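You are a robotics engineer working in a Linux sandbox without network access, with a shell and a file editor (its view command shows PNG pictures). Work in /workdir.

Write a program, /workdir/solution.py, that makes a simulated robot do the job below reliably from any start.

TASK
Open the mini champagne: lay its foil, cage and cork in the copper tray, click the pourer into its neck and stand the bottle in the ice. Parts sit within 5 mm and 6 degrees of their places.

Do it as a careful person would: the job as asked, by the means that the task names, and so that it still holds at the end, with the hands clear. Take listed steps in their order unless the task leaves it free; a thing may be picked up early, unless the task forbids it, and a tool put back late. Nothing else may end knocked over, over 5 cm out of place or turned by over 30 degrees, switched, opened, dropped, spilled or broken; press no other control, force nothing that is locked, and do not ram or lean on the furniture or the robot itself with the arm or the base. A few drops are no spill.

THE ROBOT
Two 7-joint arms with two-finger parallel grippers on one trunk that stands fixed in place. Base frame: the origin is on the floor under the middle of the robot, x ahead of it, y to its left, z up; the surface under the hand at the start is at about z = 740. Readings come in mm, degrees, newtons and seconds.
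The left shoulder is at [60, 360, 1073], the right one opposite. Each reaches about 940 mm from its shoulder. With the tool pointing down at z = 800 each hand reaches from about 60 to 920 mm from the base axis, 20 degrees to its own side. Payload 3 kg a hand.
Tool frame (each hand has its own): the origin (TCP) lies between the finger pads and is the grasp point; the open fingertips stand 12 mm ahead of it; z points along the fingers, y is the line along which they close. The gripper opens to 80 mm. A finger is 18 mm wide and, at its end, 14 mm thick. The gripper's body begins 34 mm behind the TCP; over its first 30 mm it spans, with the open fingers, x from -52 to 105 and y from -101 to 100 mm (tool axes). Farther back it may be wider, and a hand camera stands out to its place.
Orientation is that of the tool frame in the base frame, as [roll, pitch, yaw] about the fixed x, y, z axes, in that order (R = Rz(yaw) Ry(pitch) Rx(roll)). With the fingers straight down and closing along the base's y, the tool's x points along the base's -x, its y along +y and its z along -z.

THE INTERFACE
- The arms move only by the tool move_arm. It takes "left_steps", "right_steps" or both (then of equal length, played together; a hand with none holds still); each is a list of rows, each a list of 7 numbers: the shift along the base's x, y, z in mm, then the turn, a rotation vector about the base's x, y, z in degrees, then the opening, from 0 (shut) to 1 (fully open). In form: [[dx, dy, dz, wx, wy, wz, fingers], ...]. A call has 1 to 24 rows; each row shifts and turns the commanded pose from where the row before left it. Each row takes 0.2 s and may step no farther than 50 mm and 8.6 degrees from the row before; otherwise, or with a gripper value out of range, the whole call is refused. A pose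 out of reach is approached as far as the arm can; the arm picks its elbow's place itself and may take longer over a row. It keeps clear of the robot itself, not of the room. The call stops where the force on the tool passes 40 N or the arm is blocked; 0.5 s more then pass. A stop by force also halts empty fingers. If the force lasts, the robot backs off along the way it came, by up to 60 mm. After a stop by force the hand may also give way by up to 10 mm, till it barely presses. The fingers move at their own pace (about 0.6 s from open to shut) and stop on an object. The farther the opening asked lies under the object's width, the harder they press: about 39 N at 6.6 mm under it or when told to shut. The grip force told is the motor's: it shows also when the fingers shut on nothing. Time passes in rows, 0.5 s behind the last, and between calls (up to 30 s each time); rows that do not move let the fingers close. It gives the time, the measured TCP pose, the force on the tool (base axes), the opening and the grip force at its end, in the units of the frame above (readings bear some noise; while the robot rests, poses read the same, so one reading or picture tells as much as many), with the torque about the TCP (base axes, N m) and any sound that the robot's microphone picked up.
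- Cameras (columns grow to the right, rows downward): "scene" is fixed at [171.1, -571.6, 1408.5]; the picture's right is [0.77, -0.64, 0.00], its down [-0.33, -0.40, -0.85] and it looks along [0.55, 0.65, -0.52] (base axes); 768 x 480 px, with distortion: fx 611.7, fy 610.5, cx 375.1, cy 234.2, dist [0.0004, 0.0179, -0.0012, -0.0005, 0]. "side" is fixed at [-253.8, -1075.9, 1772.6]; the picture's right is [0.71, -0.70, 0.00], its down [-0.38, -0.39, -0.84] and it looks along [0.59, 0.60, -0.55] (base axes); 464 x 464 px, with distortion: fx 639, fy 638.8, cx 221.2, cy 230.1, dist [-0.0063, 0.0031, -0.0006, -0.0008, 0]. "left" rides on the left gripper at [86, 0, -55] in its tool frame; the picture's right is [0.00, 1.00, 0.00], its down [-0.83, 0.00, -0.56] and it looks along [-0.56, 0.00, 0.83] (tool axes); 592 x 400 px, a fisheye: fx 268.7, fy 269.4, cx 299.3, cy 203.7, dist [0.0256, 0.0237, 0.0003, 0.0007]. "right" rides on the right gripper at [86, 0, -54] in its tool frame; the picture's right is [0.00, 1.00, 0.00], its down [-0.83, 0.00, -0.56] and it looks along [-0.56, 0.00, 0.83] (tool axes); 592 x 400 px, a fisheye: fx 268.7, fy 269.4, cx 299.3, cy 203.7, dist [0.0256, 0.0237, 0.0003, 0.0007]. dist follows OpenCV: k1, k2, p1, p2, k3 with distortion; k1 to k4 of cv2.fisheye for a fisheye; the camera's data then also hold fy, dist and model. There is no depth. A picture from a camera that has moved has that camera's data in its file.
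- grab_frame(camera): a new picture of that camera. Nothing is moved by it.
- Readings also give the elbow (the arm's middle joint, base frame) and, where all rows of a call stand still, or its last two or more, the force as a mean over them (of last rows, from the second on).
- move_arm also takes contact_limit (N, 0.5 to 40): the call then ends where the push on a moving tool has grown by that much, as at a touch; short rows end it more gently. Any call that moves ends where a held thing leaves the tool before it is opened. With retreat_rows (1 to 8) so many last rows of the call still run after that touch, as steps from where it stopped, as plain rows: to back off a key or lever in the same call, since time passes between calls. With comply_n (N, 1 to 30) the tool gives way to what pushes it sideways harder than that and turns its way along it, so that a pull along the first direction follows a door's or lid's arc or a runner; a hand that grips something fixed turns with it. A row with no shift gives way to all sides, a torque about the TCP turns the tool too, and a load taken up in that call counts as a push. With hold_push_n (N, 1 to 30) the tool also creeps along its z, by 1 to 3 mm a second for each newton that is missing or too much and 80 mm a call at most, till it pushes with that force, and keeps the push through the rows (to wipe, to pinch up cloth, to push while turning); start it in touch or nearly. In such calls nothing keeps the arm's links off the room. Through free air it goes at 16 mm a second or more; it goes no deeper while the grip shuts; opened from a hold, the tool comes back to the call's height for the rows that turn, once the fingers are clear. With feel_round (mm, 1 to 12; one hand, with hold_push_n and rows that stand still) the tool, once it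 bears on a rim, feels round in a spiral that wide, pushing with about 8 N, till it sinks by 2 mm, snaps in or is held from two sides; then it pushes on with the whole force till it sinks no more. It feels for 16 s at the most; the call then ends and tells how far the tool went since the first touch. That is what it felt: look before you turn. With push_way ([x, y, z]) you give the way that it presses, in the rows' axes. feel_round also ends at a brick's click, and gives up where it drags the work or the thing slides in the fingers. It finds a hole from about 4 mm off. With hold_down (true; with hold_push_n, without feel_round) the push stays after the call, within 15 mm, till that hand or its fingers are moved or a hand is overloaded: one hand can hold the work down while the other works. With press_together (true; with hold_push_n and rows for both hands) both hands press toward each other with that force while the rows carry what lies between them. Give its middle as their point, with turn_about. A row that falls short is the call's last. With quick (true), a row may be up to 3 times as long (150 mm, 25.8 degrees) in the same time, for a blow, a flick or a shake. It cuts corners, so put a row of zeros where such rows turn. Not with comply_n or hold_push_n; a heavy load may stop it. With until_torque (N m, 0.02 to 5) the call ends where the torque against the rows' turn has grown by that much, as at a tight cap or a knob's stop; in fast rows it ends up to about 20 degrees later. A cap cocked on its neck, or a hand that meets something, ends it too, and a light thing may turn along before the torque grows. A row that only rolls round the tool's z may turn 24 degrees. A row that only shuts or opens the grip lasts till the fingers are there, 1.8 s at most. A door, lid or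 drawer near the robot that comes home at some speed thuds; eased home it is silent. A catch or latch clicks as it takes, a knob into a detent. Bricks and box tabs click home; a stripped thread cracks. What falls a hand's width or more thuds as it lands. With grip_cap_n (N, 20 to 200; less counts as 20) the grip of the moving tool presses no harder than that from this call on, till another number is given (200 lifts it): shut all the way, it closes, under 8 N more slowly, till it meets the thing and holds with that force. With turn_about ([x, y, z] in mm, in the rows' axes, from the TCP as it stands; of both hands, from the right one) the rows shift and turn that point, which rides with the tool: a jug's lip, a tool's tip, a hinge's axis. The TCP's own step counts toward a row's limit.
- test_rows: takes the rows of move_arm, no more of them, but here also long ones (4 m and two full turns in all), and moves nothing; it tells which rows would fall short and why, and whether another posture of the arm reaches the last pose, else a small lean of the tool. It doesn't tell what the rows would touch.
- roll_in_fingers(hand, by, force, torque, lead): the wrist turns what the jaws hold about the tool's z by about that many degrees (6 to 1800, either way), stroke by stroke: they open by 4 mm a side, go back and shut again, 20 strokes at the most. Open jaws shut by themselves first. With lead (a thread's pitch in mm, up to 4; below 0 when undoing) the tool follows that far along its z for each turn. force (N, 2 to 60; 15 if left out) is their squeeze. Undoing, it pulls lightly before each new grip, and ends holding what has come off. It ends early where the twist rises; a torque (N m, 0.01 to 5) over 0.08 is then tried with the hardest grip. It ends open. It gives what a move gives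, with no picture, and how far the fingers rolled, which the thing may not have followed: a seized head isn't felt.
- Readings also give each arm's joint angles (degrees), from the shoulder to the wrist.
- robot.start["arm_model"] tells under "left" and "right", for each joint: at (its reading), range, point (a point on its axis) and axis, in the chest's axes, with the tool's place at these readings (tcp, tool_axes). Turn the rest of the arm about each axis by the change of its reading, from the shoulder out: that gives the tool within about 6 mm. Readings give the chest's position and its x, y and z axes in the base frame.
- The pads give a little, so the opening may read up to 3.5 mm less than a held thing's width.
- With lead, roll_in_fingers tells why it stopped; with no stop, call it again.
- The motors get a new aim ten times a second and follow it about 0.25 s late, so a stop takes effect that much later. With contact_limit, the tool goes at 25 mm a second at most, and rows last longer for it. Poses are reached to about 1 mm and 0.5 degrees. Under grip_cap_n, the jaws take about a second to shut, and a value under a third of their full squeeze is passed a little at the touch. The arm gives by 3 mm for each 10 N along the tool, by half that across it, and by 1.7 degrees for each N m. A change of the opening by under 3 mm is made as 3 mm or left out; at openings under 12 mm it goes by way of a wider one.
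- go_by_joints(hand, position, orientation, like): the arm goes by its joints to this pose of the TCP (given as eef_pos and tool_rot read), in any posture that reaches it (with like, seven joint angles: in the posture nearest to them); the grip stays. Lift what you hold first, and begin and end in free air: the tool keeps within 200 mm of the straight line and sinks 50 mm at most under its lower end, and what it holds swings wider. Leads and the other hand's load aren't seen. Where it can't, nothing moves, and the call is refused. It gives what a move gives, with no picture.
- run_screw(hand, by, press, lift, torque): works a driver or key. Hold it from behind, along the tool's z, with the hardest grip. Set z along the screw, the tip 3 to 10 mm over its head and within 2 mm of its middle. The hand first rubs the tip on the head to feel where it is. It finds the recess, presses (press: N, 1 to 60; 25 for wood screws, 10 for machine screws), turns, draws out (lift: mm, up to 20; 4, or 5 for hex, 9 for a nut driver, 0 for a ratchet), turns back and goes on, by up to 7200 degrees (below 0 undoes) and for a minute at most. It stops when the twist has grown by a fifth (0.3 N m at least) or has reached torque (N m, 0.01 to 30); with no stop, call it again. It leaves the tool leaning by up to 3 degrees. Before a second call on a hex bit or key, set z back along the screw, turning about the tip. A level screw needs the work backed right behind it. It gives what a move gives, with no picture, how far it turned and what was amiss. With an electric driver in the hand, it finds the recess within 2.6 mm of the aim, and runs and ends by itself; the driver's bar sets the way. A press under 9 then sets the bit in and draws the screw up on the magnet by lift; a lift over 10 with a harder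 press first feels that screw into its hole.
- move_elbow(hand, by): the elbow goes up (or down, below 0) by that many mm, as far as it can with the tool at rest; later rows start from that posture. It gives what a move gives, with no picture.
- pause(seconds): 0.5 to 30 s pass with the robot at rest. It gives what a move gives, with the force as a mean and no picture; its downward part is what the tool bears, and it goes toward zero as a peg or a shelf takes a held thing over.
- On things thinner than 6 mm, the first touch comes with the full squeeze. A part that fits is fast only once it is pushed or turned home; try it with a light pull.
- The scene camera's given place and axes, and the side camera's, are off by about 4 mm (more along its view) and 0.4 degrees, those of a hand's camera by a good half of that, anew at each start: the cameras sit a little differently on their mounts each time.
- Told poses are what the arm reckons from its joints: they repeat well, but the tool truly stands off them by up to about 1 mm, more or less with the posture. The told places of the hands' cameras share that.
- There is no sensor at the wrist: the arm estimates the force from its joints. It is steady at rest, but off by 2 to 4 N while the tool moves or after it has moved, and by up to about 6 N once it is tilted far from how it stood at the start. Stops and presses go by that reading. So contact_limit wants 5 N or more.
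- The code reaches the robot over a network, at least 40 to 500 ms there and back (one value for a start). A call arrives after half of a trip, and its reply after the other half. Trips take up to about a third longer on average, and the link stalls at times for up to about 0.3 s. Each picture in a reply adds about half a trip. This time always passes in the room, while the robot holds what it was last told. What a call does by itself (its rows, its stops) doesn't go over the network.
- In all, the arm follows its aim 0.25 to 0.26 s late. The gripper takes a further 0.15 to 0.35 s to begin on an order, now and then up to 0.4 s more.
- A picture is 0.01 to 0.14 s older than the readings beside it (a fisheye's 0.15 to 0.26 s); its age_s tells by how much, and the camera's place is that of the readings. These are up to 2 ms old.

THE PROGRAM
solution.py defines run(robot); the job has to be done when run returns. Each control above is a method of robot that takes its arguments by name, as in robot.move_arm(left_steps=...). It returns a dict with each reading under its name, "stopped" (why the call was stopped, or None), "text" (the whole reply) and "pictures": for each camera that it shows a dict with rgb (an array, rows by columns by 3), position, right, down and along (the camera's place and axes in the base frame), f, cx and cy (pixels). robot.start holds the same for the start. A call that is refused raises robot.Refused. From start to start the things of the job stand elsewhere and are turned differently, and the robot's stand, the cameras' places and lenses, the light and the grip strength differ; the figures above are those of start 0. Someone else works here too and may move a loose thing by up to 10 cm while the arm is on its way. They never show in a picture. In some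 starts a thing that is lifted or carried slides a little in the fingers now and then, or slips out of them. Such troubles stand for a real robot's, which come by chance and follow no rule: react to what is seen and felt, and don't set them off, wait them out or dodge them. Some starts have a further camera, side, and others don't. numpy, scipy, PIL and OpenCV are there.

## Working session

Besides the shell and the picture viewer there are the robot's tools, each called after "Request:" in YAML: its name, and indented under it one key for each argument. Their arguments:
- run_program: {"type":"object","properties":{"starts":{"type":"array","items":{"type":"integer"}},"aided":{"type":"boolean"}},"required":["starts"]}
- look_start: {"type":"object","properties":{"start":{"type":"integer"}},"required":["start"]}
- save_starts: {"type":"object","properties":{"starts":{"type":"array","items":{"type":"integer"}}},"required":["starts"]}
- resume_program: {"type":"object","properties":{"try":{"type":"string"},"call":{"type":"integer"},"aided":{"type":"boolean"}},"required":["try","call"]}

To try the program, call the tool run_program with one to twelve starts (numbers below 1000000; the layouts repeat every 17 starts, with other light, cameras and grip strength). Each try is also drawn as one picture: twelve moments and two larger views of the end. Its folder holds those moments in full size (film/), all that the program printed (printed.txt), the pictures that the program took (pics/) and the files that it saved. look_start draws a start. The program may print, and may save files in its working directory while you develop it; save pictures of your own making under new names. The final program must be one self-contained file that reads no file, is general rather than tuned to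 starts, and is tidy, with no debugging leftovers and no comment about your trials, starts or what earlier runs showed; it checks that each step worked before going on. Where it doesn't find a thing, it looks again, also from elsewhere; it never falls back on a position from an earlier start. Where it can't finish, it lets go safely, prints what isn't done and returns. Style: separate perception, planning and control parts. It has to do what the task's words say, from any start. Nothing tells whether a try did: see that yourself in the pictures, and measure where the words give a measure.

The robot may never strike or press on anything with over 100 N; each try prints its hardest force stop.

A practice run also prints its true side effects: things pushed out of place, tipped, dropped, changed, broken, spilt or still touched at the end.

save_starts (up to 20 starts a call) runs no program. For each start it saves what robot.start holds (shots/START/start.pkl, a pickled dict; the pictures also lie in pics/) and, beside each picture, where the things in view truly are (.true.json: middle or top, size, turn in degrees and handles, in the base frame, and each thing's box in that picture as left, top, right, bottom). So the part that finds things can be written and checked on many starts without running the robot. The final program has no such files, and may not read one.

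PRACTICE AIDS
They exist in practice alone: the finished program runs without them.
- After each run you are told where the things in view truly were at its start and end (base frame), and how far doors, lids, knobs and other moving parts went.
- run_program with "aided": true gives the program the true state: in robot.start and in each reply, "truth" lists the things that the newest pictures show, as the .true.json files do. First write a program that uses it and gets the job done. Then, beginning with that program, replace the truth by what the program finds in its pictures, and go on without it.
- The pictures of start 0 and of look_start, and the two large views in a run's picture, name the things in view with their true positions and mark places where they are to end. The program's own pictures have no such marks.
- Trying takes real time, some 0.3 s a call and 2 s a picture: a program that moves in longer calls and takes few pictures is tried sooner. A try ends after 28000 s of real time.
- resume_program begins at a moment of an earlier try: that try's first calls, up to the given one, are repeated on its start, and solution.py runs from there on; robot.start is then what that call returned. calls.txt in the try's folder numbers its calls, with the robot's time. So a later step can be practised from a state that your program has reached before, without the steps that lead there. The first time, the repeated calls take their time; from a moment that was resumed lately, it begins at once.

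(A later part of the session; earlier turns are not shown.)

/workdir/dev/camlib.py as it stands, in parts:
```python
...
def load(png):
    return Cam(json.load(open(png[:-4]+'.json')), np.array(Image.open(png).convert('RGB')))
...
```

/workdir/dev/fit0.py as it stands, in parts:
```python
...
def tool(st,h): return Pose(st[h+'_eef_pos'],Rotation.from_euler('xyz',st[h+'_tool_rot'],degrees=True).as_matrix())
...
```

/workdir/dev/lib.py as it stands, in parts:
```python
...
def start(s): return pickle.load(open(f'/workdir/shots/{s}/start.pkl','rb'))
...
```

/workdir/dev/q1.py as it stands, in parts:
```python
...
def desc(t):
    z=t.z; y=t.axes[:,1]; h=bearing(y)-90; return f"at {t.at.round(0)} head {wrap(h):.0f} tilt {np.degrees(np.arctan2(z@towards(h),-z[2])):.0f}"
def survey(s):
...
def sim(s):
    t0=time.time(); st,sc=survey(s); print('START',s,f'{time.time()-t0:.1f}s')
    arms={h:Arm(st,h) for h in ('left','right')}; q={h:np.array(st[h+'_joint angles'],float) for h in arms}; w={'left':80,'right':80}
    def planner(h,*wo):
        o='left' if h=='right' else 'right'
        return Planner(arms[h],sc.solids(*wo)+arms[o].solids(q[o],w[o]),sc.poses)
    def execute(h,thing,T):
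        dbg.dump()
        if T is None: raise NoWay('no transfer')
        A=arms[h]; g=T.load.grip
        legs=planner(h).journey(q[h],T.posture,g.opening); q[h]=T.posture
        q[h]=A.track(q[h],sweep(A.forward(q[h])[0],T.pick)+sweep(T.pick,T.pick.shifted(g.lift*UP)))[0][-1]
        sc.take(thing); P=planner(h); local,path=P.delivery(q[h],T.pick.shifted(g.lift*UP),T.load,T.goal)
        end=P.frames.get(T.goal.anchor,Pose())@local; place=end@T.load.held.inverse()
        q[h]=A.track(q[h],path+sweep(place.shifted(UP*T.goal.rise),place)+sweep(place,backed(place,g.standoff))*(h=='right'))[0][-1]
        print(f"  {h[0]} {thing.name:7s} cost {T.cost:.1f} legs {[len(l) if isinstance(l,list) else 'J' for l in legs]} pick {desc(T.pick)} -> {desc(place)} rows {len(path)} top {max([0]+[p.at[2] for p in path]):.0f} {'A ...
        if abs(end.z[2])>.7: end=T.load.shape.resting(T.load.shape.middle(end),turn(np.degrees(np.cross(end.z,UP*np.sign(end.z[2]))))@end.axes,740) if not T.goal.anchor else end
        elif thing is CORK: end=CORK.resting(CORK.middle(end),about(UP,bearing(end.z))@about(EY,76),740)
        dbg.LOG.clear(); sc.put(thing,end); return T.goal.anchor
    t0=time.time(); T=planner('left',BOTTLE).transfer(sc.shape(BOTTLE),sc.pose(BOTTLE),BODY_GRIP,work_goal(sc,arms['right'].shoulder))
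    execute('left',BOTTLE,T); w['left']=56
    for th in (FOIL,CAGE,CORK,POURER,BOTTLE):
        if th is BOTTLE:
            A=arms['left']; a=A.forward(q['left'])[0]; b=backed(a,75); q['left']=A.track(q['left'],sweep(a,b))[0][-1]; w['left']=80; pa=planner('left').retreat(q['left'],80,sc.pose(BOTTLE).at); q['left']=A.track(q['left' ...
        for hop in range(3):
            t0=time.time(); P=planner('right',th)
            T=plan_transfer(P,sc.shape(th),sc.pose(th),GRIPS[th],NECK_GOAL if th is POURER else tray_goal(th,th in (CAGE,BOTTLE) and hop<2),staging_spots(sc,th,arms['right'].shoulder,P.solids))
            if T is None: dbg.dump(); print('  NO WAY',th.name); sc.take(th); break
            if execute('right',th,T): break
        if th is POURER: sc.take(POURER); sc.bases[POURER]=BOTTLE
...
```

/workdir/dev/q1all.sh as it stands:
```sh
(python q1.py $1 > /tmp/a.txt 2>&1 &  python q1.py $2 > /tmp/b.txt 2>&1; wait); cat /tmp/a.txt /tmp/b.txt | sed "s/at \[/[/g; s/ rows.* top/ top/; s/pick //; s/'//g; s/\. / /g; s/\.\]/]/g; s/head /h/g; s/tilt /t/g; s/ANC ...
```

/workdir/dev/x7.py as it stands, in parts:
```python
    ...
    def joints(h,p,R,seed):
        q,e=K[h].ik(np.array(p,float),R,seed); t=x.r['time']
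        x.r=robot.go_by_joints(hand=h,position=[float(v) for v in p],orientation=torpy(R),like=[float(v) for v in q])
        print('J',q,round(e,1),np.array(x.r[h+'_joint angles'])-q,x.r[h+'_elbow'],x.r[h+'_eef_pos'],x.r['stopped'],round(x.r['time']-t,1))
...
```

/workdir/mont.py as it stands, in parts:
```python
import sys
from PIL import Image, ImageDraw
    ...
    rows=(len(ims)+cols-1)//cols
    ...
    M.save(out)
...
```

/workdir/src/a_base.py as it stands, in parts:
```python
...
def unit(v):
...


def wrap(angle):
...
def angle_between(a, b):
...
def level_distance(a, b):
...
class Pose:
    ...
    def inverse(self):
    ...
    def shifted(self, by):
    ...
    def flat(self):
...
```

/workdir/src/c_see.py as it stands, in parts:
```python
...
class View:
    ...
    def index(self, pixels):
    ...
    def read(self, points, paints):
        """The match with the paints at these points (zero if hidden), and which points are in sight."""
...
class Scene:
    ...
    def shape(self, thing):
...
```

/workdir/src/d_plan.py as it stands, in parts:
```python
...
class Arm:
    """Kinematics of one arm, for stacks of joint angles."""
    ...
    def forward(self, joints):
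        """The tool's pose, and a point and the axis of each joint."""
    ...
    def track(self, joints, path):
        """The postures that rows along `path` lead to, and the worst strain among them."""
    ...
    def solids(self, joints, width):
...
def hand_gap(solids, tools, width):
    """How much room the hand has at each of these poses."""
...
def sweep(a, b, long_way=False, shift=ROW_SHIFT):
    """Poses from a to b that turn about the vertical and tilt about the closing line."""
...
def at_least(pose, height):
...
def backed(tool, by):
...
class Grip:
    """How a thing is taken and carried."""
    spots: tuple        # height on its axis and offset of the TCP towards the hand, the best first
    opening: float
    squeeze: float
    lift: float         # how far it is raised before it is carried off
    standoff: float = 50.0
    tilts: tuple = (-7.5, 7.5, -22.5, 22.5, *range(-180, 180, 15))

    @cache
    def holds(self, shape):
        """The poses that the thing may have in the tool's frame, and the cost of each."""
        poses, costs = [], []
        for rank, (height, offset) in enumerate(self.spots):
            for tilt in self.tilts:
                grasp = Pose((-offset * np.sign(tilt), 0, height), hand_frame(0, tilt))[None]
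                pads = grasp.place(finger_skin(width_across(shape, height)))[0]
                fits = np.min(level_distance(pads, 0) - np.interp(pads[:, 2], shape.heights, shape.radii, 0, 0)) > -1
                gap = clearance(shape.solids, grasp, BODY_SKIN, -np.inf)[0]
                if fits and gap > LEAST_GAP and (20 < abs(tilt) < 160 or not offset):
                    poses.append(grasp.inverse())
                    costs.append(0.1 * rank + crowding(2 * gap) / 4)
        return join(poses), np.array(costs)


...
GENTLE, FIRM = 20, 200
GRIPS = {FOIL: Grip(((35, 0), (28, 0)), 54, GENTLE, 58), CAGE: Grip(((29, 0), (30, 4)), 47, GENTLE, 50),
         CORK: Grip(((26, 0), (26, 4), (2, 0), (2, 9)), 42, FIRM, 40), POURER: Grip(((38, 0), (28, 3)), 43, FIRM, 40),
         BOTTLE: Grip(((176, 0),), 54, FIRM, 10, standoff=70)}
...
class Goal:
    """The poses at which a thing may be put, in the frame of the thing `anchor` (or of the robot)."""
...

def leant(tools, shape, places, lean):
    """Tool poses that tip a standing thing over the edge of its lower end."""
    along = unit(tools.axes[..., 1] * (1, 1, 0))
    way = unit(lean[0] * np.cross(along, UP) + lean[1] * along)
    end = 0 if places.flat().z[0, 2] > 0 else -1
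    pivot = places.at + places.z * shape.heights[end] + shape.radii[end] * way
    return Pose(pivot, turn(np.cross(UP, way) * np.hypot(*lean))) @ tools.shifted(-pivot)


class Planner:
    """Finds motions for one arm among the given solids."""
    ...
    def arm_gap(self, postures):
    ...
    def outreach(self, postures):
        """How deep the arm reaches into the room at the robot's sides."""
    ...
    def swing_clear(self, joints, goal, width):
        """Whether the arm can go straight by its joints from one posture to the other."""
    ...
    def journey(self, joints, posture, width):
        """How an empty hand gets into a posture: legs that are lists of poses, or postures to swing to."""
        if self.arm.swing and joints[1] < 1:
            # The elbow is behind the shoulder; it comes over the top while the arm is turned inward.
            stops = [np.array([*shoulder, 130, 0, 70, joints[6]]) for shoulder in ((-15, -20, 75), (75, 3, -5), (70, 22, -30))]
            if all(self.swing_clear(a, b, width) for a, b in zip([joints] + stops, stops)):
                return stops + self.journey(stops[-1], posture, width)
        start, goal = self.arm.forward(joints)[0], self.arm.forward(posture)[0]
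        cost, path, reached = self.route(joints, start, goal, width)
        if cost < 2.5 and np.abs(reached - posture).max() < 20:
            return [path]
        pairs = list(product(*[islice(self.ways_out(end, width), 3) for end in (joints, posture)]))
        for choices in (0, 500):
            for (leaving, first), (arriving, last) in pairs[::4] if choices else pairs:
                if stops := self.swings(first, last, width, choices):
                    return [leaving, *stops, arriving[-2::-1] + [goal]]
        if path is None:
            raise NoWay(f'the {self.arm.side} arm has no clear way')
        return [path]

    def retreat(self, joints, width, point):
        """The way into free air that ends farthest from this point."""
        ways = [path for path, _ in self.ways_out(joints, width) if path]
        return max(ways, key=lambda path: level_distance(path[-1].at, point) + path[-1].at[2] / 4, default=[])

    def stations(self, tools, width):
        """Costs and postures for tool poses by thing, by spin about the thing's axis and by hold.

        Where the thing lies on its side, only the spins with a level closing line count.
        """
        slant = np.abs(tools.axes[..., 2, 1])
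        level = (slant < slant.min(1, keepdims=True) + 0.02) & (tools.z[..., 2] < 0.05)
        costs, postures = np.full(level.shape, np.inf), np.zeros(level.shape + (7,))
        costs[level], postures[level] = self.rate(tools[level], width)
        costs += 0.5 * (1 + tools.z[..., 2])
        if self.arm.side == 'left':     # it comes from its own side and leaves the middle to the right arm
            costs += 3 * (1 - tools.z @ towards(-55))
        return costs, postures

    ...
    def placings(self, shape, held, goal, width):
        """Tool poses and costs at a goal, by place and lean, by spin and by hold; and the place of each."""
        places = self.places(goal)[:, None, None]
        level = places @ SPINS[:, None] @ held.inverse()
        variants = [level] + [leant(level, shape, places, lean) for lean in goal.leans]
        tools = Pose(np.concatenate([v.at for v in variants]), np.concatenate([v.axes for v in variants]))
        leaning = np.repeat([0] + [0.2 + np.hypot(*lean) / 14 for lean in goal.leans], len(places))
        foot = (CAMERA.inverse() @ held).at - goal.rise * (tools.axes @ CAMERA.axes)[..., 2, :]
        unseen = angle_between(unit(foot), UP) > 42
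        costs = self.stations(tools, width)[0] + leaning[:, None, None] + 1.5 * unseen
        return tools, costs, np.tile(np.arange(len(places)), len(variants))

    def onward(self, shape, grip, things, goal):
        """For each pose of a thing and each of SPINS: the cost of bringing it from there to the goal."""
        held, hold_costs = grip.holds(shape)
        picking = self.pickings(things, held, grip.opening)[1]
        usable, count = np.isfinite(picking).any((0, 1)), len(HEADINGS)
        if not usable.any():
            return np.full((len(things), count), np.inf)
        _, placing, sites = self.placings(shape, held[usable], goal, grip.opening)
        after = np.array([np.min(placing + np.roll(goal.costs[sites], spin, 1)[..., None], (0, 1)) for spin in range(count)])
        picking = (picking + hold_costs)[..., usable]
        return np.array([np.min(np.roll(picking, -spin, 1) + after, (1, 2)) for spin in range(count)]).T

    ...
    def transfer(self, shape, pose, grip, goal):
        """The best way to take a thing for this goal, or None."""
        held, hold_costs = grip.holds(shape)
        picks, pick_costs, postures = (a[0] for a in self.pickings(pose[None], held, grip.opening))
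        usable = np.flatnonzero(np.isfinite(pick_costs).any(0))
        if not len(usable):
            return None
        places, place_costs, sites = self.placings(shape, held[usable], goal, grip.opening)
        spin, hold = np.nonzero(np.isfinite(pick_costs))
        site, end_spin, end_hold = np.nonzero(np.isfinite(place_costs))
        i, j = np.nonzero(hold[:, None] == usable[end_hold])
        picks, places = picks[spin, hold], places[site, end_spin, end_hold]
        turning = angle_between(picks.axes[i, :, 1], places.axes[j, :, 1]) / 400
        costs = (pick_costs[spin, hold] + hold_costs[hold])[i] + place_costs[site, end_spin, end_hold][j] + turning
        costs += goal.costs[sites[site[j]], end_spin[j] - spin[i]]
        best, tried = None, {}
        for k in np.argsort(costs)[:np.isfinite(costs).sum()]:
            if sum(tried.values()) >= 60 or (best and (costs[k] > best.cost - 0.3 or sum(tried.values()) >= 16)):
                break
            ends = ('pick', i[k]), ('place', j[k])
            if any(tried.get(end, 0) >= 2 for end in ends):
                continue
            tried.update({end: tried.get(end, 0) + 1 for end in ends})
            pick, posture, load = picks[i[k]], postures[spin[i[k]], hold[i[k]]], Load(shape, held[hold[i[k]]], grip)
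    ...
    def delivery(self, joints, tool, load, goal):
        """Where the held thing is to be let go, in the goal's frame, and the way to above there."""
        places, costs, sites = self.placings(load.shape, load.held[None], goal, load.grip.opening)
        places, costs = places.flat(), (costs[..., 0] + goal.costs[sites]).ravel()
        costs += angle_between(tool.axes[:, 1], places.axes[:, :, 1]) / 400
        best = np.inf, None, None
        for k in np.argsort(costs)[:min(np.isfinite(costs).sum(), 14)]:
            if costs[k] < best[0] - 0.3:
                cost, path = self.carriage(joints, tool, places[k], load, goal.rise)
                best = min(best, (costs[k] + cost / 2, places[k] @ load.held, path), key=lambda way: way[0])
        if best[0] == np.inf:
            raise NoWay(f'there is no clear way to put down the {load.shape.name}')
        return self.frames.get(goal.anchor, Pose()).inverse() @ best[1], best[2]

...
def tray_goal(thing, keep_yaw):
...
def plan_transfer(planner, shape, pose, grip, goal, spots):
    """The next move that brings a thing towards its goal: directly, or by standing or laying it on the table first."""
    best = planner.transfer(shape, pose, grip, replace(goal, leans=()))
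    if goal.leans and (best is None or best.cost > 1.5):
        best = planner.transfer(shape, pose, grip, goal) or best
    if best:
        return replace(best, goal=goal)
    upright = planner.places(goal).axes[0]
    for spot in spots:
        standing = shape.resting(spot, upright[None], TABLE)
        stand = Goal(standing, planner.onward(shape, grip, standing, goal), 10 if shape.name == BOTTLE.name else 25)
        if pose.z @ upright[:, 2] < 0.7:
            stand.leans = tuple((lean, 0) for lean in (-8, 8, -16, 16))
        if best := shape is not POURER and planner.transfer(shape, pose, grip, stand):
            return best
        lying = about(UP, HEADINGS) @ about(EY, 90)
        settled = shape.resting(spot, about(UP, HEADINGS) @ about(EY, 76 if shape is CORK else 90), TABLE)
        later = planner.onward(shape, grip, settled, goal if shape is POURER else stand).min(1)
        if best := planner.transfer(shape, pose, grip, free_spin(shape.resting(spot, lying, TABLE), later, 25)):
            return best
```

```bash
cd /workdir/dev; cat > q3.py <<'EOF'
from q1 import *
for s in (2,7,9,1,64):
    st=start(s); A=Arm(st,'left'); R=Arm(st,'right'); q=np.array(st['left_joint angles']); P=Planner(A,R.solids(np.array(st['right_joint angles']),80))
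    stops=[np.array([*sh,130,0,70,q[6]]) for sh in ((-15,-20,75),(75,3,-5),(70,22,-30))]
    for a,b in zip([q]+stops,stops):
        ps=np.linspace(a,b,20); t=A.forward(ps)[0]; o=P.outreach(ps); sl=np.linspace(t.at[0],t.at[-1],20)
        print(s,t.at[-1].round(),'dev',np.linalg.norm(t.at-sl,axis=1).max().round(),'sink',(t.at[:,2].min()-sl[:,2].min()).round(),'out',o[0].round(),o.max().round(),'arm',P.arm_gap(ps).min().round(),hand_gap(P.solids,t,80).min())
q=np.array([40,43,-30,134,140,98,19.]); a=A.forward(q)[0]; b=backed(a,75); qs=A.track(q,sweep(a,b)+sweep(b,at_least(b,1080)))[0]
print(np.c_[qs.round(),P.outreach(qs).round(),A.forward(qs)[1][:,3].round()])
EOF
python q3.py
```

```text
2 [ 305.  -16. 1026.] dev 73.0 sink 0.0 out 39.0 39.0 arm 154.0 35.0
2 [210. -50. 958.] dev 46.0 sink 0.0 out -86.0 1.0 arm 168.0 35.0
2 [377. 135. 844.] dev 21.0 sink 0.0 out -30.0 -30.0 arm 187.0 35.0
7 [ 304.  -16. 1026.] dev 33.0 sink 0.0 out -8.0 -8.0 arm 118.0 35.0
7 [209. -50. 958.] dev 46.0 sink 0.0 out -86.0 1.0 arm 130.0 35.0
7 [377. 135. 844.] dev 21.0 sink 0.0 out -30.0 -30.0 arm 123.0 35.0
9 [ 305.  -16. 1025.] dev 41.0 sink 0.0 out 3.0 3.0 arm 137.0 35.0
9 [210. -50. 958.] dev 46.0 sink 0.0 out -86.0 1.0 arm 128.0 35.0
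9 [377. 135. 844.] dev 21.0 sink 0.0 out -29.0 -29.0 arm 149.0 35.0
1 [ 305.  -16. 1025.] dev 53.0 sink 0.0 out 20.0 20.0 arm 95.0 35.0
1 [210. -50. 958.] dev 46.0 sink 0.0 out -86.0 1.0 arm 133.0 35.0
1 [377. 135. 844.] dev 21.0 sink 0.0 out -29.0 -29.0 arm 159.0 35.0
64 [ 305.  -16. 1025.] dev 63.0 sink 0.0 out 33.0 33.0 arm 151.0 35.0
64 [210. -50. 958.] dev 46.0 sink 0.0 out -86.0 1.0 arm 188.0 35.0
64 [377. 135. 844.] dev 21.0 sink 0.0 out -29.0 -29.0 arm 191.0 35.0
[[  39.   43.  -32.  137.  138.  101.   18.  -50.  294.  226. 1258.]
 [  38.   43.  -33.  139.  135.  103.   17.  -25.  296.  233. 1259.]
 [  37.   43.  -35.  141.  133.  106.   16.   -0.  300.  240. 1259.]
 [  39.   37.  -38.  144.  131.  103.   17.   -1.  279.  247. 1287.]
 [  41.   31.  -41.  146.  128.  100.   19.   -0.  256.  259. 1314.]
 [  44.   24.  -44.  148.  126.   95.   21.   16.  231.  276. 1338.]
 [  46.   17.  -47.  149.  123.   90.   22.   39.  203.  297. 1360.]
 [  48.    9.  -49.  150.  120.   83.   24.   68.  174.  325. 1377.]
 [  50.    1.  -50.  150.  117.   76.   26.   48.  145.  357. 1388.]
 [  51.   -7.  -50.  150.  114.   69.   28.   76.  118.  389. 1393.]
 [  50.  -14.  -49.  149.  111.   62.   31.   87.   93.  417. 1393.]]
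```

```bash
cd /workdir; python - <<'EOF'
p='src/d_plan.py'; s=open(p).read()
s=s.replace("stops = [np.array([*shoulder, 130, 0, 70, joints[6]]) for shoulder in ((-15, -20, 75), (75, 3, -5), (70, 22, -30))]","stops = [np.array([*arm, 0, 70, joints[6]]) for arm in ((-15, -20, 78, 128), (80, 3, -3, 115), (70, 22, -30, 100))]")
a=s.index("    def retreat("); b=s.index("    def stations(")
s=s[:a]+s[b:]
open(p,'w').write(s)
s=open('dev/q1.py').read()
a=s.index("; pa=planner('left').retreat"); b=s.index("\n",a)
s=s[:a]+s[b:]
open('dev/q1.py','w').write(s)
EOF
cd dev; V=1 python q1.py 0 | tail -42 | cut -c1-200
```

```text
       | placings (1, 36, 6) n=72 min=0.2 2
       | transfer:462 ok 3
       | transfer:463 ok 6
       | route:314 limit j4 3
       | route:314 miss 13
       | route:314 limit j5 6
       | route:314 limit j6 1
       | route:314 limit j7 1
       | transfer:462 miss 1
       | transfer:462 arm 1
       | transfer:462 hand 1
       | pickings (1, 36, 7) n=62 min=0.2 1
       | placings (1, 36, 6) n=62 min=0.2 1
       | route:314 ok 1
       | carriage:433 ok 2
  r bottle  cost 1.0 legs [1, 'J', 2] pick at [580. 120. 916.] head -160 tilt -60 -> at [580. 120. 916.] head -162 tilt -60 rows 1 top 926  lean 0 1.2s q [  47   19    0  120 -120   29  -41]
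       | pickings (1, 36, 7) n=62 min=0.2 3
       | placings (1, 36, 6) n=72 min=0.2 2
       | transfer:462 miss 1
       | transfer:463 ok 6
       | transfer:462 ok 3
       | route:314 miss 13
       | route:314 limit j4 1
       | route:314 limit j5 8
       | route:314 limit j6 1
       | route:314 limit j7 1
       | transfer:462 limit j4 1
       | transfer:462 arm 1
       | transfer:462 hand 1
       | transfer:463 arm 1
       | placings (1, 36, 6) n=62 min=0.2 1
       | route:314 ok 1
       | carriage:433 ok 2
  r bottle  cost 1.0 legs [1] pick at [580. 120. 916.] head -162 tilt -60 -> at [580. 120. 916.] head -162 tilt -60 rows 1 top 926  lean 0 1.1s q [  46   19    0  120 -120   29  -42]
       | pickings (1, 36, 7) n=62 min=0.2 1
       | placings (1, 36, 6) n=72 min=0.2 1
       | transfer:462 ok 1
       | transfer:463 ok 1
       | route:314 load 2
       | route:314 ok 1
       | carriage:433 ok 2
  r bottle  cost 0.6 legs [1, 'J', 4] pick at [580. 120. 916.] head -112 tilt -60 -> at [ 728. -102.  932.] head -112 tilt -60 rows 11 top 1026 ANCHOR lean 0 0.7s q [ 20  24 -11 112  91  51  54]
```

```bash
cd /workdir; python - <<'EOF'
p='src/d_plan.py'; s=open(p).read()
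s=s.replace('''        """Tool poses and costs at a goal, by place and lean, by spin and by hold; and the place of each."""''','''        """Tool poses, costs and postures at a goal, by place and lean, by spin and by hold; and the place of each."""''')
s=s.replace('''        costs = self.stations(tools, width)[0] + leaning[:, None, None] + 1.5 * unseen
        return tools, costs, np.tile(np.arange(len(places)), len(variants))
''','''        costs, postures = self.stations(tools, width)
        return tools, costs + leaning[:, None, None] + 1.5 * unseen, postures, np.tile(np.arange(len(places)), len(variants))
''')
s=s.replace("_, placing, sites = self.placings(","_, placing, _, sites = self.placings(")
s=s.replace("places, place_costs, sites = self.placings(","places, place_costs, end_postures, sites = self.placings(")
s=s.replace('''        turning = angle_between(picks.axes[i, :, 1], places.axes[j, :, 1]) / 400
        costs = (pick_costs[spin, hold] + hold_costs[hold])[i] + place_costs[site, end_spin, end_hold][j] + turning
''','''        costs = (pick_costs[spin, hold] + hold_costs[hold])[i] + place_costs[site, end_spin, end_hold][j]
        costs += travel(postures[spin, hold][i], end_postures[site, end_spin, end_hold][j])
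''')
s=s.replace('''        places, costs, sites = self.placings(load.shape, load.held[None], goal, load.grip.opening)
        places, costs = places.flat(), (costs[..., 0] + goal.costs[sites]).ravel()
        costs += angle_between(tool.axes[:, 1], places.axes[:, :, 1]) / 400
''','''        places, costs, postures, sites = self.placings(load.shape, load.held[None], goal, load.grip.opening)
        places, costs = places.flat(), (costs + goal.costs[sites, :, None] + travel(joints, postures)).ravel()
''')
s=s.replace('''def leant(''','''def travel(first, last):
    """The cost of going from one posture to another; a wrist that has to flip over makes it dear."""
    return np.sum(((last - first) / (300, 300, 300, 300, 150, 300, 280)) ** 2, -1)


def leant(''')
s=s.replace('''        stand = Goal(standing, planner.onward(shape, grip, standing, goal), 10 if shape.name == BOTTLE.name else 25)
''','''        stand = Goal(standing, planner.onward(shape, grip, standing, goal), 10 if shape.name == BOTTLE.name else 25)
        if np.isinf(goal.costs).any():
            stand.costs += (wrap(HEADINGS) / 70) ** 2
''')
open(p,'w').write(s)
EOF
cd dev; bash q1all.sh "0 1 2 3 4 5 6 7 8" "9 10 11 12 13 14 15 16 35" > /tmp/c.txt; grep -i "START\|NO\|bottle\|Error\|park" /tmp/c.txt
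```

```text
START 0 2.7s
 l bottle cost 1.5 legs [0, J, J, J, 3] [647 151 823] h122 t-90 -> [578 123 823] h120 t-90 top 828 lean 0 5.8s q [ 41 43 -29 134 141 97 19]
 r bottle cost 2.1 legs [48] [580 120 916] h-120 t-60 -> [580 120 916] h-42 t-60 top 926 lean 0 1.3s q [25 56 -1 59 54 96 56]
 r bottle cost 1.1 legs [12] [580 120 916] h-122 t-60 -> [ 728 -102 932] h-62 t-60 top 1026 * lean 0 0.3s q [ 3 60 -2 50 54 101 59]
START 1 2.3s
 l bottle cost 1.8 legs [0, J, J, J, 4] [767 148 823] h118 t-90 -> [629 73 823] h110 t-90 top 828 lean 0 4.7s q [ 36 48 -24 118 132 92 24]
 r bottle cost 2.1 legs [1, J, 2] [630 70 916] h-130 t-60 -> [630 70 916] h-48 t-60 top 926 lean 0 0.8s q [17 57 3 57 51 96 58]
 r bottle cost 1.1 legs [12] [630 70 916] h-128 t-60 -> [ 805 -116 932] h-78 t-60 top 1026 * lean 0 0.3s q [ 1 64 0 44 58 90 69]
START 2 2.2s
 NOWAY the left arm has no clear way
START 3 2.2s
 l bottle cost 1.4 legs [0, J, J, J, 3] [621 136 823] h117 t-90 -> [579 133 823] h120 t-90 top 828 lean 0 4.6s q [ 40 43 -30 134 140 98 19]
 r bottle cost 0.7 legs [1, J, 4] [580 130 916] h-160 t-60 -> [807 -55 932] h-175 t-60 top 1026 * lean 0 0.7s q [ 33 32 -13 97 -118 13 -47]
START 4 2.4s
 NOWAY the left arm has no clear way
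 not found bottle
START 5 2.6s
 l bottle cost 2.4 legs [J, J, J, 0, J, J, J, 1] [314 -5 823] h151 t-90 -> [347 61 823] h160 t-90 top 828 lean 0 1.9s q [ 114 40 -35 156 -118 75 19]
 r bottle cost 1.0 legs [37] [350 60 916] h50 t-60 -> [635 -46 933] h113 t-60 top 1027 * lean 0 0.6s q [ 47 43 1 78 -52 94 -50]
START 6 2.4s
 l bottle cost 1.8 legs [0, J, J, J, 3] [727 169 823] h116 t-90 -> [629 83 823] h110 t-90 top 828 lean 0 4.6s q [ 35 48 -24 118 131 93 24]
 r bottle cost 0.7 legs [3, J, 2] [630 80 916] h-180 t-60 -> [804 -88 932] h179 t-60 top 1026 * lean 0 0.6s q [ 29 30 -9 102 -114 18 -50]
START 7 2.4s
 l bottle cost 1.8 legs [0, J, J, J, 4] [708 64 823] h116 t-90 -> [669 33 823] h110 t-90 top 828 lean 0 3.4s q [ 41 53 -27 108 138 89 30]
 NO WAY cage
 NO WAY cork
 r bottle cost 1.6 legs [35] [670 30 916] h-120 t-60 -> [670 30 916] h-49 t-60 top 926 lean 0 0.8s q [ 15 68 -2 38 55 104 62]
 r bottle cost 0.9 legs [12] [670 30 916] h-129 t-60 -> [ 848 -219 932] h-99 t-60 top 1026 * lean 0 0.3s q [-1 51 -7 67 69 76 66]
START 8 2.4s
 l bottle cost 1.7 legs [0, J, J, J, 4] [619 43 823] h106 t-90 -> [578 123 823] h120 t-90 top 828 lean 0 3.6s q [ 42 43 -30 134 142 97 20]
 r bottle cost 0.9 legs [3, J, 5] [580 120 916] h-40 t-60 -> [775 -78 932] h-137 t-60 top 1026 * lean 0 0.8s q [ 26 26 -7 108 118 24 50]
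START 9 2.6s
 NOWAY the left arm has no clear way
START 10 2.4s
 l bottle cost 1.7 legs [0, J, J, J, 4] [713 92 823] h116 t-90 -> [578 123 823] h120 t-90 top 828 lean 0 4.6s q [ 40 42 -28 134 141 96 19]
 r bottle cost 3.6 legs [30] [580 120 916] h-120 t-75 -> [580 120 916] h-42 t-75 top 926 lean 0 2.7s q [ 23 67 -3 48 67 108 57]
 r bottle cost 1.3 legs [13] [580 120 916] h-112 t-60 -> [580 120 916] h-42 t-60 top 926 lean 0 1.8s q [26 56 -4 59 55 97 56]
 r bottle cost 0.6 legs [1] [580 120 916] h-42 t-60 -> [717 -88 932] h-62 t-60 top 1026 * lean 0 0.3s q [ 8 56 -7 57 58 100 57]
START 11 2.3s
 NOWAY the left arm has no clear way
START 12 2.3s
 l bottle cost 1.6 legs [0, J, J, J, 4] [662 101 823] h116 t-90 -> [639 73 823] h110 t-90 top 828 lean 0 3.3s q [ 41 50 -29 117 135 94 27]
 r bottle cost 1.8 legs [3, J, 4] [640 70 916] h-50 t-60 -> [640 70 916] h-123 t-60 top 926 lean 0 3.5s q [ 30 21 5 116 126 24 38]
 r bottle cost 0.7 legs [9] [640 70 916] h-63 t-60 -> [ 724 -206 933] h-113 t-60 top 1027 * lean 0 0.3s q [ 9 22 -12 115 84 58 52]
START 13 2.3s
 l bottle cost 2.4 legs [0, J, 6] [771 132 823] h116 t-90 -> [669 63 823] h110 t-90 top 828 lean 0 1.0s q [ 35 51 -24 110 133 90 28]
 NO WAY pourer
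 r bottle cost 1.5 legs [4, J, 2] [670 60 916] h-60 t-60 -> [670 60 916] h-132 t-60 top 926 lean 0 2.9s q [ 32 23 2 111 139 18 32]
 r bottle cost 0.6 legs [6] [670 60 916] h-92 t-60 -> [ 817 -209 932] h-122 t-60 top 1026 * lean 0 0.3s q [ 10 32 -11 100 89 51 60]
START 14 2.5s
 l bottle cost 1.7 legs [2, J, J, J, 6] [728 75 823] h116 t-90 -> [579 123 823] h120 t-90 top 828 lean 0 15.0s q [ 40 42 -28 134 141 96 19]
 r bottle cost 1.2 legs [31] [580 120 916] h-100 t-60 -> [580 120 916] h-42 t-60 top 926 lean 0 1.7s q [26 56 -4 58 55 98 56]
 r bottle cost 0.8 legs [9] [580 120 916] h-102 t-60 -> [ 791 -101 932] h-82 t-60 top 1026 * lean 0 0.3s q [ 9 54 -12 62 69 86 63]
START 15 2.3s
 NOWAY the left arm has no clear way
START 16 2.5s
 l bottle cost 1.8 legs [J, J, J, 0, J, J, 4] [768 156 823] h122 t-90 -> [578 133 823] h120 t-90 top 828 lean 0 1.8s q [ 36 41 -25 134 138 96 17]
 NO WAY cork
 r bottle cost 0.6 legs [4, J, 2] [580 130 916] h-160 t-60 -> [ 744 -115 932] h179 t-60 top 1026 * lean 0 0.9s q [ 32 20 -11 115 -122 21 -40]
START 35 2.3s
 l bottle cost 1.9 legs [30] [765 149 823] h120 t-90 -> [639 73 823] h110 t-90 top 828 lean 0 0.5s q [ 36 49 -25 116 133 92 25]
 r bottle cost 2.0 legs [1, J, 2] [640 70 916] h-130 t-60 -> [640 70 916] h-49 t-60 top 926 lean 0 0.9s q [17 60 2 53 52 97 60]
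 r bottle cost 1.0 legs [12] [640 70 916] h-129 t-60 -> [ 801 -114 932] h-79 t-60 top 1026 * lean 0 0.3s q [ 1 61 0 49 58 88 68]
```

```bash
cd /workdir/dev; sed -i 's/\[np.array(\[\*sh,130,0,70,q\[6\]\]) for sh in ((-15,-20,75),(75,3,-5),(70,22,-30))\]/[np.array([*sh,0,70,q[6]]) for sh in ((-15, -20, 78, 128), (80, 3, -3, 115), (70, 22, -30, 100))]/; $d' q3.py; sed -i '$d' q3.py; sed -i "s/hand_gap(P.solids,t,80).min())/hand_gap(P.solids,t,80).min(),P.swing_clear(a,b,80))/" q3.py; python q3.py
```

```text
2 [ 288.  -41. 1031.] dev 78.0 sink 0.0 out 39.0 39.0 arm 153.0 35.0 True
2 [ 180. -161. 1060.] dev 53.0 sink 0.0 out -91.0 -8.0 arm 70.0 35.0 True
2 [ 523.  -39. 1011.] dev 31.0 sink 0.0 out -41.0 -41.0 arm 14.0 30.71170471822519 False
7 [ 287.  -40. 1031.] dev 36.0 sink 0.0 out -8.0 -8.0 arm 117.0 35.0 True
7 [ 180. -161. 1060.] dev 53.0 sink 0.0 out -90.0 -7.0 arm 89.0 35.0 True
7 [ 523.  -39. 1011.] dev 31.0 sink 0.0 out -41.0 -41.0 arm -5.0 6.191031959420646 False
9 [ 288.  -40. 1031.] dev 46.0 sink 0.0 out 3.0 3.0 arm 122.0 35.0 True
9 [ 180. -161. 1060.] dev 53.0 sink 0.0 out -90.0 -7.0 arm 34.0 35.0 True
9 [ 523.  -39. 1011.] dev 31.0 sink 0.0 out -41.0 -41.0 arm 5.0 12.578054247800566 False
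1 [ 288.  -40. 1031.] dev 58.0 sink 0.0 out 20.0 20.0 arm 96.0 35.0 True
1 [ 180. -161. 1060.] dev 53.0 sink 0.0 out -90.0 -7.0 arm 89.0 35.0 True
1 [ 523.  -39. 1011.] dev 31.0 sink 0.0 out -41.0 -41.0 arm -35.0 5.678119355229671 False
64 [ 288.  -40. 1031.] dev 67.0 sink 0.0 out 33.0 33.0 arm 148.0 35.0 True
64 [ 180. -161. 1060.] dev 53.0 sink 0.0 out -90.0 -7.0 arm 99.0 35.0 True
64 [ 523.  -39. 1011.] dev 31.0 sink 0.0 out -41.0 -41.0 arm 30.0 35.0 True
```

```bash
cd /workdir; sed -i 's/((-15, -20, 78, 128), (80, 3, -3, 115), (70, 22, -30, 100))/((-15, -20, 78, 128), (80, 3, -5, 124), (55, 27, -40, 104))/' src/d_plan.py; cd dev; python - <<'EOF'
from lib import *
import os
for s in range(77):
    st=start(s); A=Arm(st,'left'); R=Arm(st,'right'); q=np.array(st['left_joint angles']); P=Planner(A,R.solids(np.array(st['right_joint angles']),80))
    stops=[np.array([*sh,0,70,q[6]]) for sh in ((-15, -20, 78, 128), (80, 3, -5, 124), (55, 27, -40, 104))]
    r=[P.swing_clear(a,b,80) for a,b in zip([q]+stops,stops)]
    if not all(r): print(s,q[1],r,st['right_eef_pos'])
print([A.forward(x)[0].at for x in stops])
EOF
V=1 python q1.py 13 | grep -B12 "NO WAY" | cut -c1-200;  V=1 python q1.py 7 | grep -B14 "NO WAY cage" | cut -c1-200
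```

```text
0 -6.4 [np.True_, np.True_, np.False_] [553.1, -212.5, 1104.4]
4 -30.0 [np.True_, np.True_, np.False_] [501.9, -154.5, 1132.8]
9 -23.0 [np.True_, np.True_, np.False_] [611.3, -181.5, 1110.3]
11 -22.6 [np.True_, np.True_, np.False_] [517.4, -204.8, 1135.6]
13 5.1 [np.True_, np.True_, np.False_] [456.5, -242.7, 1104.8]
18 -16.0 [np.True_, np.True_, np.False_] [505.9, -244.4, 1171.2]
25 -6.5 [np.False_, np.True_, np.False_] [485.9, -179.7, 1127.6]
34 -17.7 [np.True_, np.True_, np.False_] [545.0, -165.4, 1154.7]
35 37.3 [np.False_, np.True_, np.False_] [502.7, -187.6, 1101.7]
38 -22.4 [np.True_, np.True_, np.False_] [625.9, -151.2, 1113.3]
39 3.1 [np.True_, np.True_, np.False_] [471.1, -240.8, 1142.4]
41 -15.2 [np.True_, np.True_, np.False_] [484.3, -269.9, 1116.8]
43 -6.7 [np.True_, np.True_, np.False_] [499.3, -251.7, 1147.8]
44 -18.2 [np.True_, np.True_, np.False_] [485.9, -174.9, 1142.3]
45 -18.5 [np.True_, np.True_, np.False_] [518.4, -149.0, 1125.7]
49 -20.5 [np.True_, np.True_, np.False_] [492.7, -230.7, 1166.5]
50 -17.0 [np.True_, np.True_, np.False_] [585.2, -184.2, 1130.0]
52 -11.0 [np.True_, np.True_, np.False_] [477.2, -252.8, 1115.8]
53 -19.2 [np.True_, np.True_, np.False_] [595.3, -142.2, 1174.9]
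54 -3.3 [np.True_, np.True_, np.False_] [507.8, -225.0, 1139.3]
57 -20.2 [np.True_, np.True_, np.False_] [479.5, -220.0, 1183.4]
61 -14.3 [np.True_, np.True_, np.False_] [559.7, -192.2, 1173.6]
62 -10.7 [np.False_, np.True_, np.False_] [495.2, -149.2, 1189.0]
65 -0.8 [np.False_, np.True_, np.False_] [483.8, -182.4, 1118.4]
69 10.1 [np.False_, np.True_, np.True_] [584.2, -241.3, 1172.3]
70 -1.7 [np.False_, np.True_, np.False_] [474.8, -202.1, 1128.1]
71 -24.2 [np.True_, np.True_, np.False_] [540.9, -190.4, 1155.4]
[array([ 287.56,  -40.43, 1030.77]), array([ 184.17, -102.56,  995.44]), array([623.9 , 209.1 , 964.71])]
       | route:319 ok 7
       | carriage:438 ok 12
  r cork    cost 3.5 legs [5, 'J', 6] pick at [ 708. -415.  772.] head -12 tilt 15 -> at [851. -81. 778.] head 28 tilt 16 rows 18 top 912 ANCHOR lean 162 2.1s q [ 20  63   3  62 -28  41  10]
       | pickings (1, 36, 39) n=0 min=inf 4
       | pickings (1, 36, 39) n=373 min=-0.0 1
       | placings (1, 36, 14) n=313 min=-0.0 3
       | pickings (36, 36, 39) n=418 min=0.1 1
       | placings (1, 36, 14) n=85 min=0.2 3
       | pickings (1, 36, 39) n=377 min=-0.0 1
       | pickings (36, 36, 39) n=419 min=0.1 1
       | pickings (1, 36, 39) n=362 min=-0.0 1
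       | pickings (36, 36, 39) n=408 min=0.1 1
  NO WAY pourer
       | pickings (1, 36, 46) n=478 min=0.0 1
       | placings (7, 36, 17) n=0 min=inf 3
       | placings (1, 36, 29) n=478 min=0.0 1
       | pickings (36, 36, 46) n=536 min=-0.0 1
       | placings (1, 36, 18) n=15 min=0.5 1
       | placings (36, 36, 29) n=328 min=-0.0 1
       | pickings (1, 36, 46) n=482 min=0.0 2
       | placings (1, 36, 29) n=482 min=0.0 2
       | pickings (36, 36, 46) n=543 min=-0.0 1
       | placings (1, 36, 18) n=17 min=0.5 1
       | placings (36, 36, 29) n=333 min=-0.0 1
       | pickings (36, 36, 46) n=539 min=-0.0 1
       | placings (1, 36, 18) n=19 min=0.5 1
       | placings (36, 36, 29) n=332 min=-0.0 1
  NO WAY cage
```

```bash
cd /workdir; sed -i 's/((-15, -20, 78, 128), (80, 3, -5, 124), (55, 27, -40, 104))/((-15, -20, 78, 128), (80, 3, -5, 124))/' src/d_plan.py
sed -i 's/tilts: tuple = (-7.5, 7.5, -22.5, 22.5, \*range(-180, 180, 15))/tilts: tuple = tuple(np.arange(-180, 180, 7.5))/; s/CAGE: Grip(((29, 0), (30, 4))/CAGE: Grip(((31, 0), (30, 4))/' src/d_plan.py
cd dev; cat > q2.py <<'EOF'
# cost of the three placings, with the tray where it is and drawn nearer
from q1 import *
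for s in map(int,sys.argv[1:]):
    st,sc=survey(s); A=Arm(st,'right'); T0=sc.poses[TRAY]; sc.poses.pop(BOTTLE)
    D=[level_distance((T0@IN_TRAY[t]).at,A.shoulder) for t in (FOIL,CAGE,CORK)]
    print('START',s,np.round(D))
    home=unit((A.shoulder-T0.at)*(1,1,0))
    for sh in (0,42)[:1+(max(D)>790)]:
        sc.poses[TRAY]=T0.shifted(home*sh); out=''
        for t in (FOIL,CAGE,CORK): sc.poses.pop(t,None)
        for t in (FOIL,CAGE,CORK):
            P=Planner(A,sc.solids(),sc.poses); g=GRIPS[t]; held,hc=g.holds(t); goal=tray_goal(t,False)
            tz=held.inverse().z[:,2]; ok=(tz>.6) if t is CORK else (tz<-.6)
            tools,c,q,si=P.placings(t,held[ok],goal,g.opening); c=c+hc[ok]
            i=np.unravel_index(c.argmin(),c.shape)
            out+=f' | {t.name} flat {c[0].min():.1f} (n{np.isfinite(c[0]).sum()}) best {c.min():.1f} lean {(0,6,6,12,12,18,18)[i[0]]} {desc(tools[i])[20:]}'
            sc.poses[t]=sc.poses[TRAY]@IN_TRAY[t]
        print('  ',sh,out.replace('head ','h').replace('tilt ','t'))
EOF
(python q2.py 0 1 2 4 6 7 > /tmp/a.txt & python q2.py 9 11 12 13 14 15 16 > /tmp/b.txt; wait); cat /tmp/a.txt /tmp/b.txt | grep -v "bottle err"
```

```text
START 0 [752. 748. 685.]
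   0  | foil flat 0.1 (n51) best 0.1 lean 0 .] h-82 t-15 | cage flat 0.0 (n190) best 0.0 lean 0 .] h138 t-15 | cork flat 0.2 (n116) best 0.2 lean 0 .] h48 t15
START 1 [830. 832. 766.]
   0  | foil flat inf (n0) best 1.1 lean 12 .] h-78 t-15 | cage flat 0.2 (n22) best 0.2 lean 0 .] h142 t-22 | cork flat 0.2 (n88) best 0.2 lean 0 .] h52 t15
   42  | foil flat 0.1 (n20) best 0.1 lean 0 .] h-88 t-23 | cage flat 0.0 (n115) best 0.0 lean 0 .] h142 t-15 | cork flat 0.2 (n106) best 0.2 lean 0 .] h52 t15
START 2 [805. 816. 749.]
   0  | foil flat 1.1 (n1) best 0.8 lean 6 h-61 t-15 | cage flat 0.0 (n40) best 0.0 lean 0 .] h159 t-15 | cork flat 0.2 (n94) best 0.2 lean 0 .] h69 t15
   42  | foil flat 0.1 (n30) best 0.1 lean 0 .] h-61 t-15 | cage flat 0.0 (n135) best 0.0 lean 0 .] h159 t-15 | cork flat 0.2 (n112) best 0.2 lean 0 .] h69 t15
START 4 [844. 853. 786.]
   0  | foil flat inf (n0) best 1.6 lean 18 .] h-65 t-16 | cage flat 0.7 (n7) best 0.7 lean 0 .] h165 t-23 | cork flat 0.2 (n68) best 0.2 lean 0 .] h65 t15
   42  | foil flat 1.0 (n1) best 0.7 lean 6 .] h-65 t-15 | cage flat 0.0 (n45) best 0.0 lean 0 .] h155 t-15 | cork flat 0.2 (n98) best 0.2 lean 0 .] h65 t15
START 6 [762. 724. 690.]
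   0  | foil flat 0.1 (n75) best 0.1 lean 0 .] h-61 t-15 | cage flat 0.0 (n223) best 0.0 lean 0 .] h99 t-15 | cork flat 0.2 (n114) best 0.2 lean 0 .] h9 t15
START 7 [839. 887. 907.]
   0  | foil flat inf (n0) best 1.3 lean 12 .] h121 t-23 | cage flat inf (n0) best 3.3 lean 18 h141 t-39 | cork flat inf (n0) best inf lean 0 .] h-119 t0
   42  | foil flat 0.1 (n25) best 0.1 lean 0 .] h121 t-23 | cage flat 1.1 (n4) best 0.9 lean 6 h141 t-53 | cork flat inf (n0) best inf lean 0 .] h-119 t0
START 9 [824. 869. 817.]
   0  | foil flat 1.6 (n1) best 1.6 lean 0 .] h11 t7 | cage flat 1.3 (n5) best 1.3 lean 0 .] h-159 t-30 | cork flat 1.1 (n4) best 1.1 lean 0 .] h-169 t-7
   42  | foil flat 1.0 (n2) best 1.0 lean 0 .] h11 t7 | cage flat 0.1 (n27) best 0.1 lean 0 .] h-169 t-15 | cork flat 0.3 (n39) best 0.3 lean 0 .] h-69 t-15
START 11 [777. 747. 703.]
   0  | foil flat 0.1 (n62) best 0.1 lean 0 .] h-86 t-15 | cage flat 0.0 (n216) best 0.0 lean 0 .] h114 t-15 | cork flat 0.2 (n116) best 0.2 lean 0 .] h24 t15
START 12 [783. 833. 791.]
   0  | foil flat 1.0 (n2) best 1.0 lean 0 .] h17 t8 | cage flat 0.2 (n22) best 0.2 lean 0 .] h-163 t-15 | cork flat 0.4 (n17) best 0.4 lean 0 .] h127 t0
   42  | foil flat 0.1 (n19) best 0.1 lean 0 .] h47 t-15 | cage flat 0.1 (n51) best 0.1 lean 0 .] h-173 t-8 | cork flat 0.2 (n54) best 0.2 lean 0 .] h117 t15
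START 13 [766. 796. 840.]
   0  | foil flat 0.1 (n71) best 0.1 lean 0 .] h138 t-15 | cage flat 0.1 (n74) best 0.1 lean 0 h58 t7 | cork flat 1.4 (n1) best 1.4 lean 12 h128 t-23
   42  | foil flat 0.1 (n76) best 0.1 lean 0 .] h138 t-15 | cage flat 0.0 (n123) best 0.0 lean 0 h-62 t-15 | cork flat 0.3 (n27) best 0.3 lean 0 h128 t-22
START 14 [797. 785. 726.]
   0  | foil flat 0.1 (n26) best 0.1 lean 0 .] h-102 t-23 | cage flat 0.0 (n142) best 0.0 lean 0 .] h128 t-15 | cork flat 0.2 (n107) best 0.2 lean 0 .] h38 t15
   42  | foil flat 0.1 (n57) best 0.1 lean 0 .] h-62 t-15 | cage flat 0.0 (n205) best 0.0 lean 0 .] h128 t-15 | cork flat 0.2 (n115) best 0.2 lean 0 .] h38 t15
START 15 [764. 784. 837.]
   0  | foil flat 0.1 (n81) best 0.1 lean 0 h157 t-15 | cage flat 0.1 (n115) best 0.1 lean 0 h77 t8 | cork flat 0.6 (n5) best 0.6 lean 0 h147 t-38
   42  | foil flat 0.1 (n85) best 0.1 lean 0 h157 t-15 | cage flat 0.0 (n150) best 0.0 lean 0 h-43 t-15 | cork flat 0.3 (n37) best 0.3 lean 0 h-33 t23
START 16 [783. 835. 843.]
   0  | foil flat 0.1 (n23) best 0.1 lean 0 h119 t-23 | cage flat 0.5 (n10) best 0.5 lean 0 h-141 t-15 | cork flat inf (n0) best 2.8 lean 18 h-151 t-16
   42  | foil flat 0.1 (n45) best 0.1 lean 0 h109 t-15 | cage flat 0.1 (n56) best 0.1 lean 0 h-151 t-7 | cork flat 0.7 (n3) best 0.7 lean 0 h-171 t-7
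```

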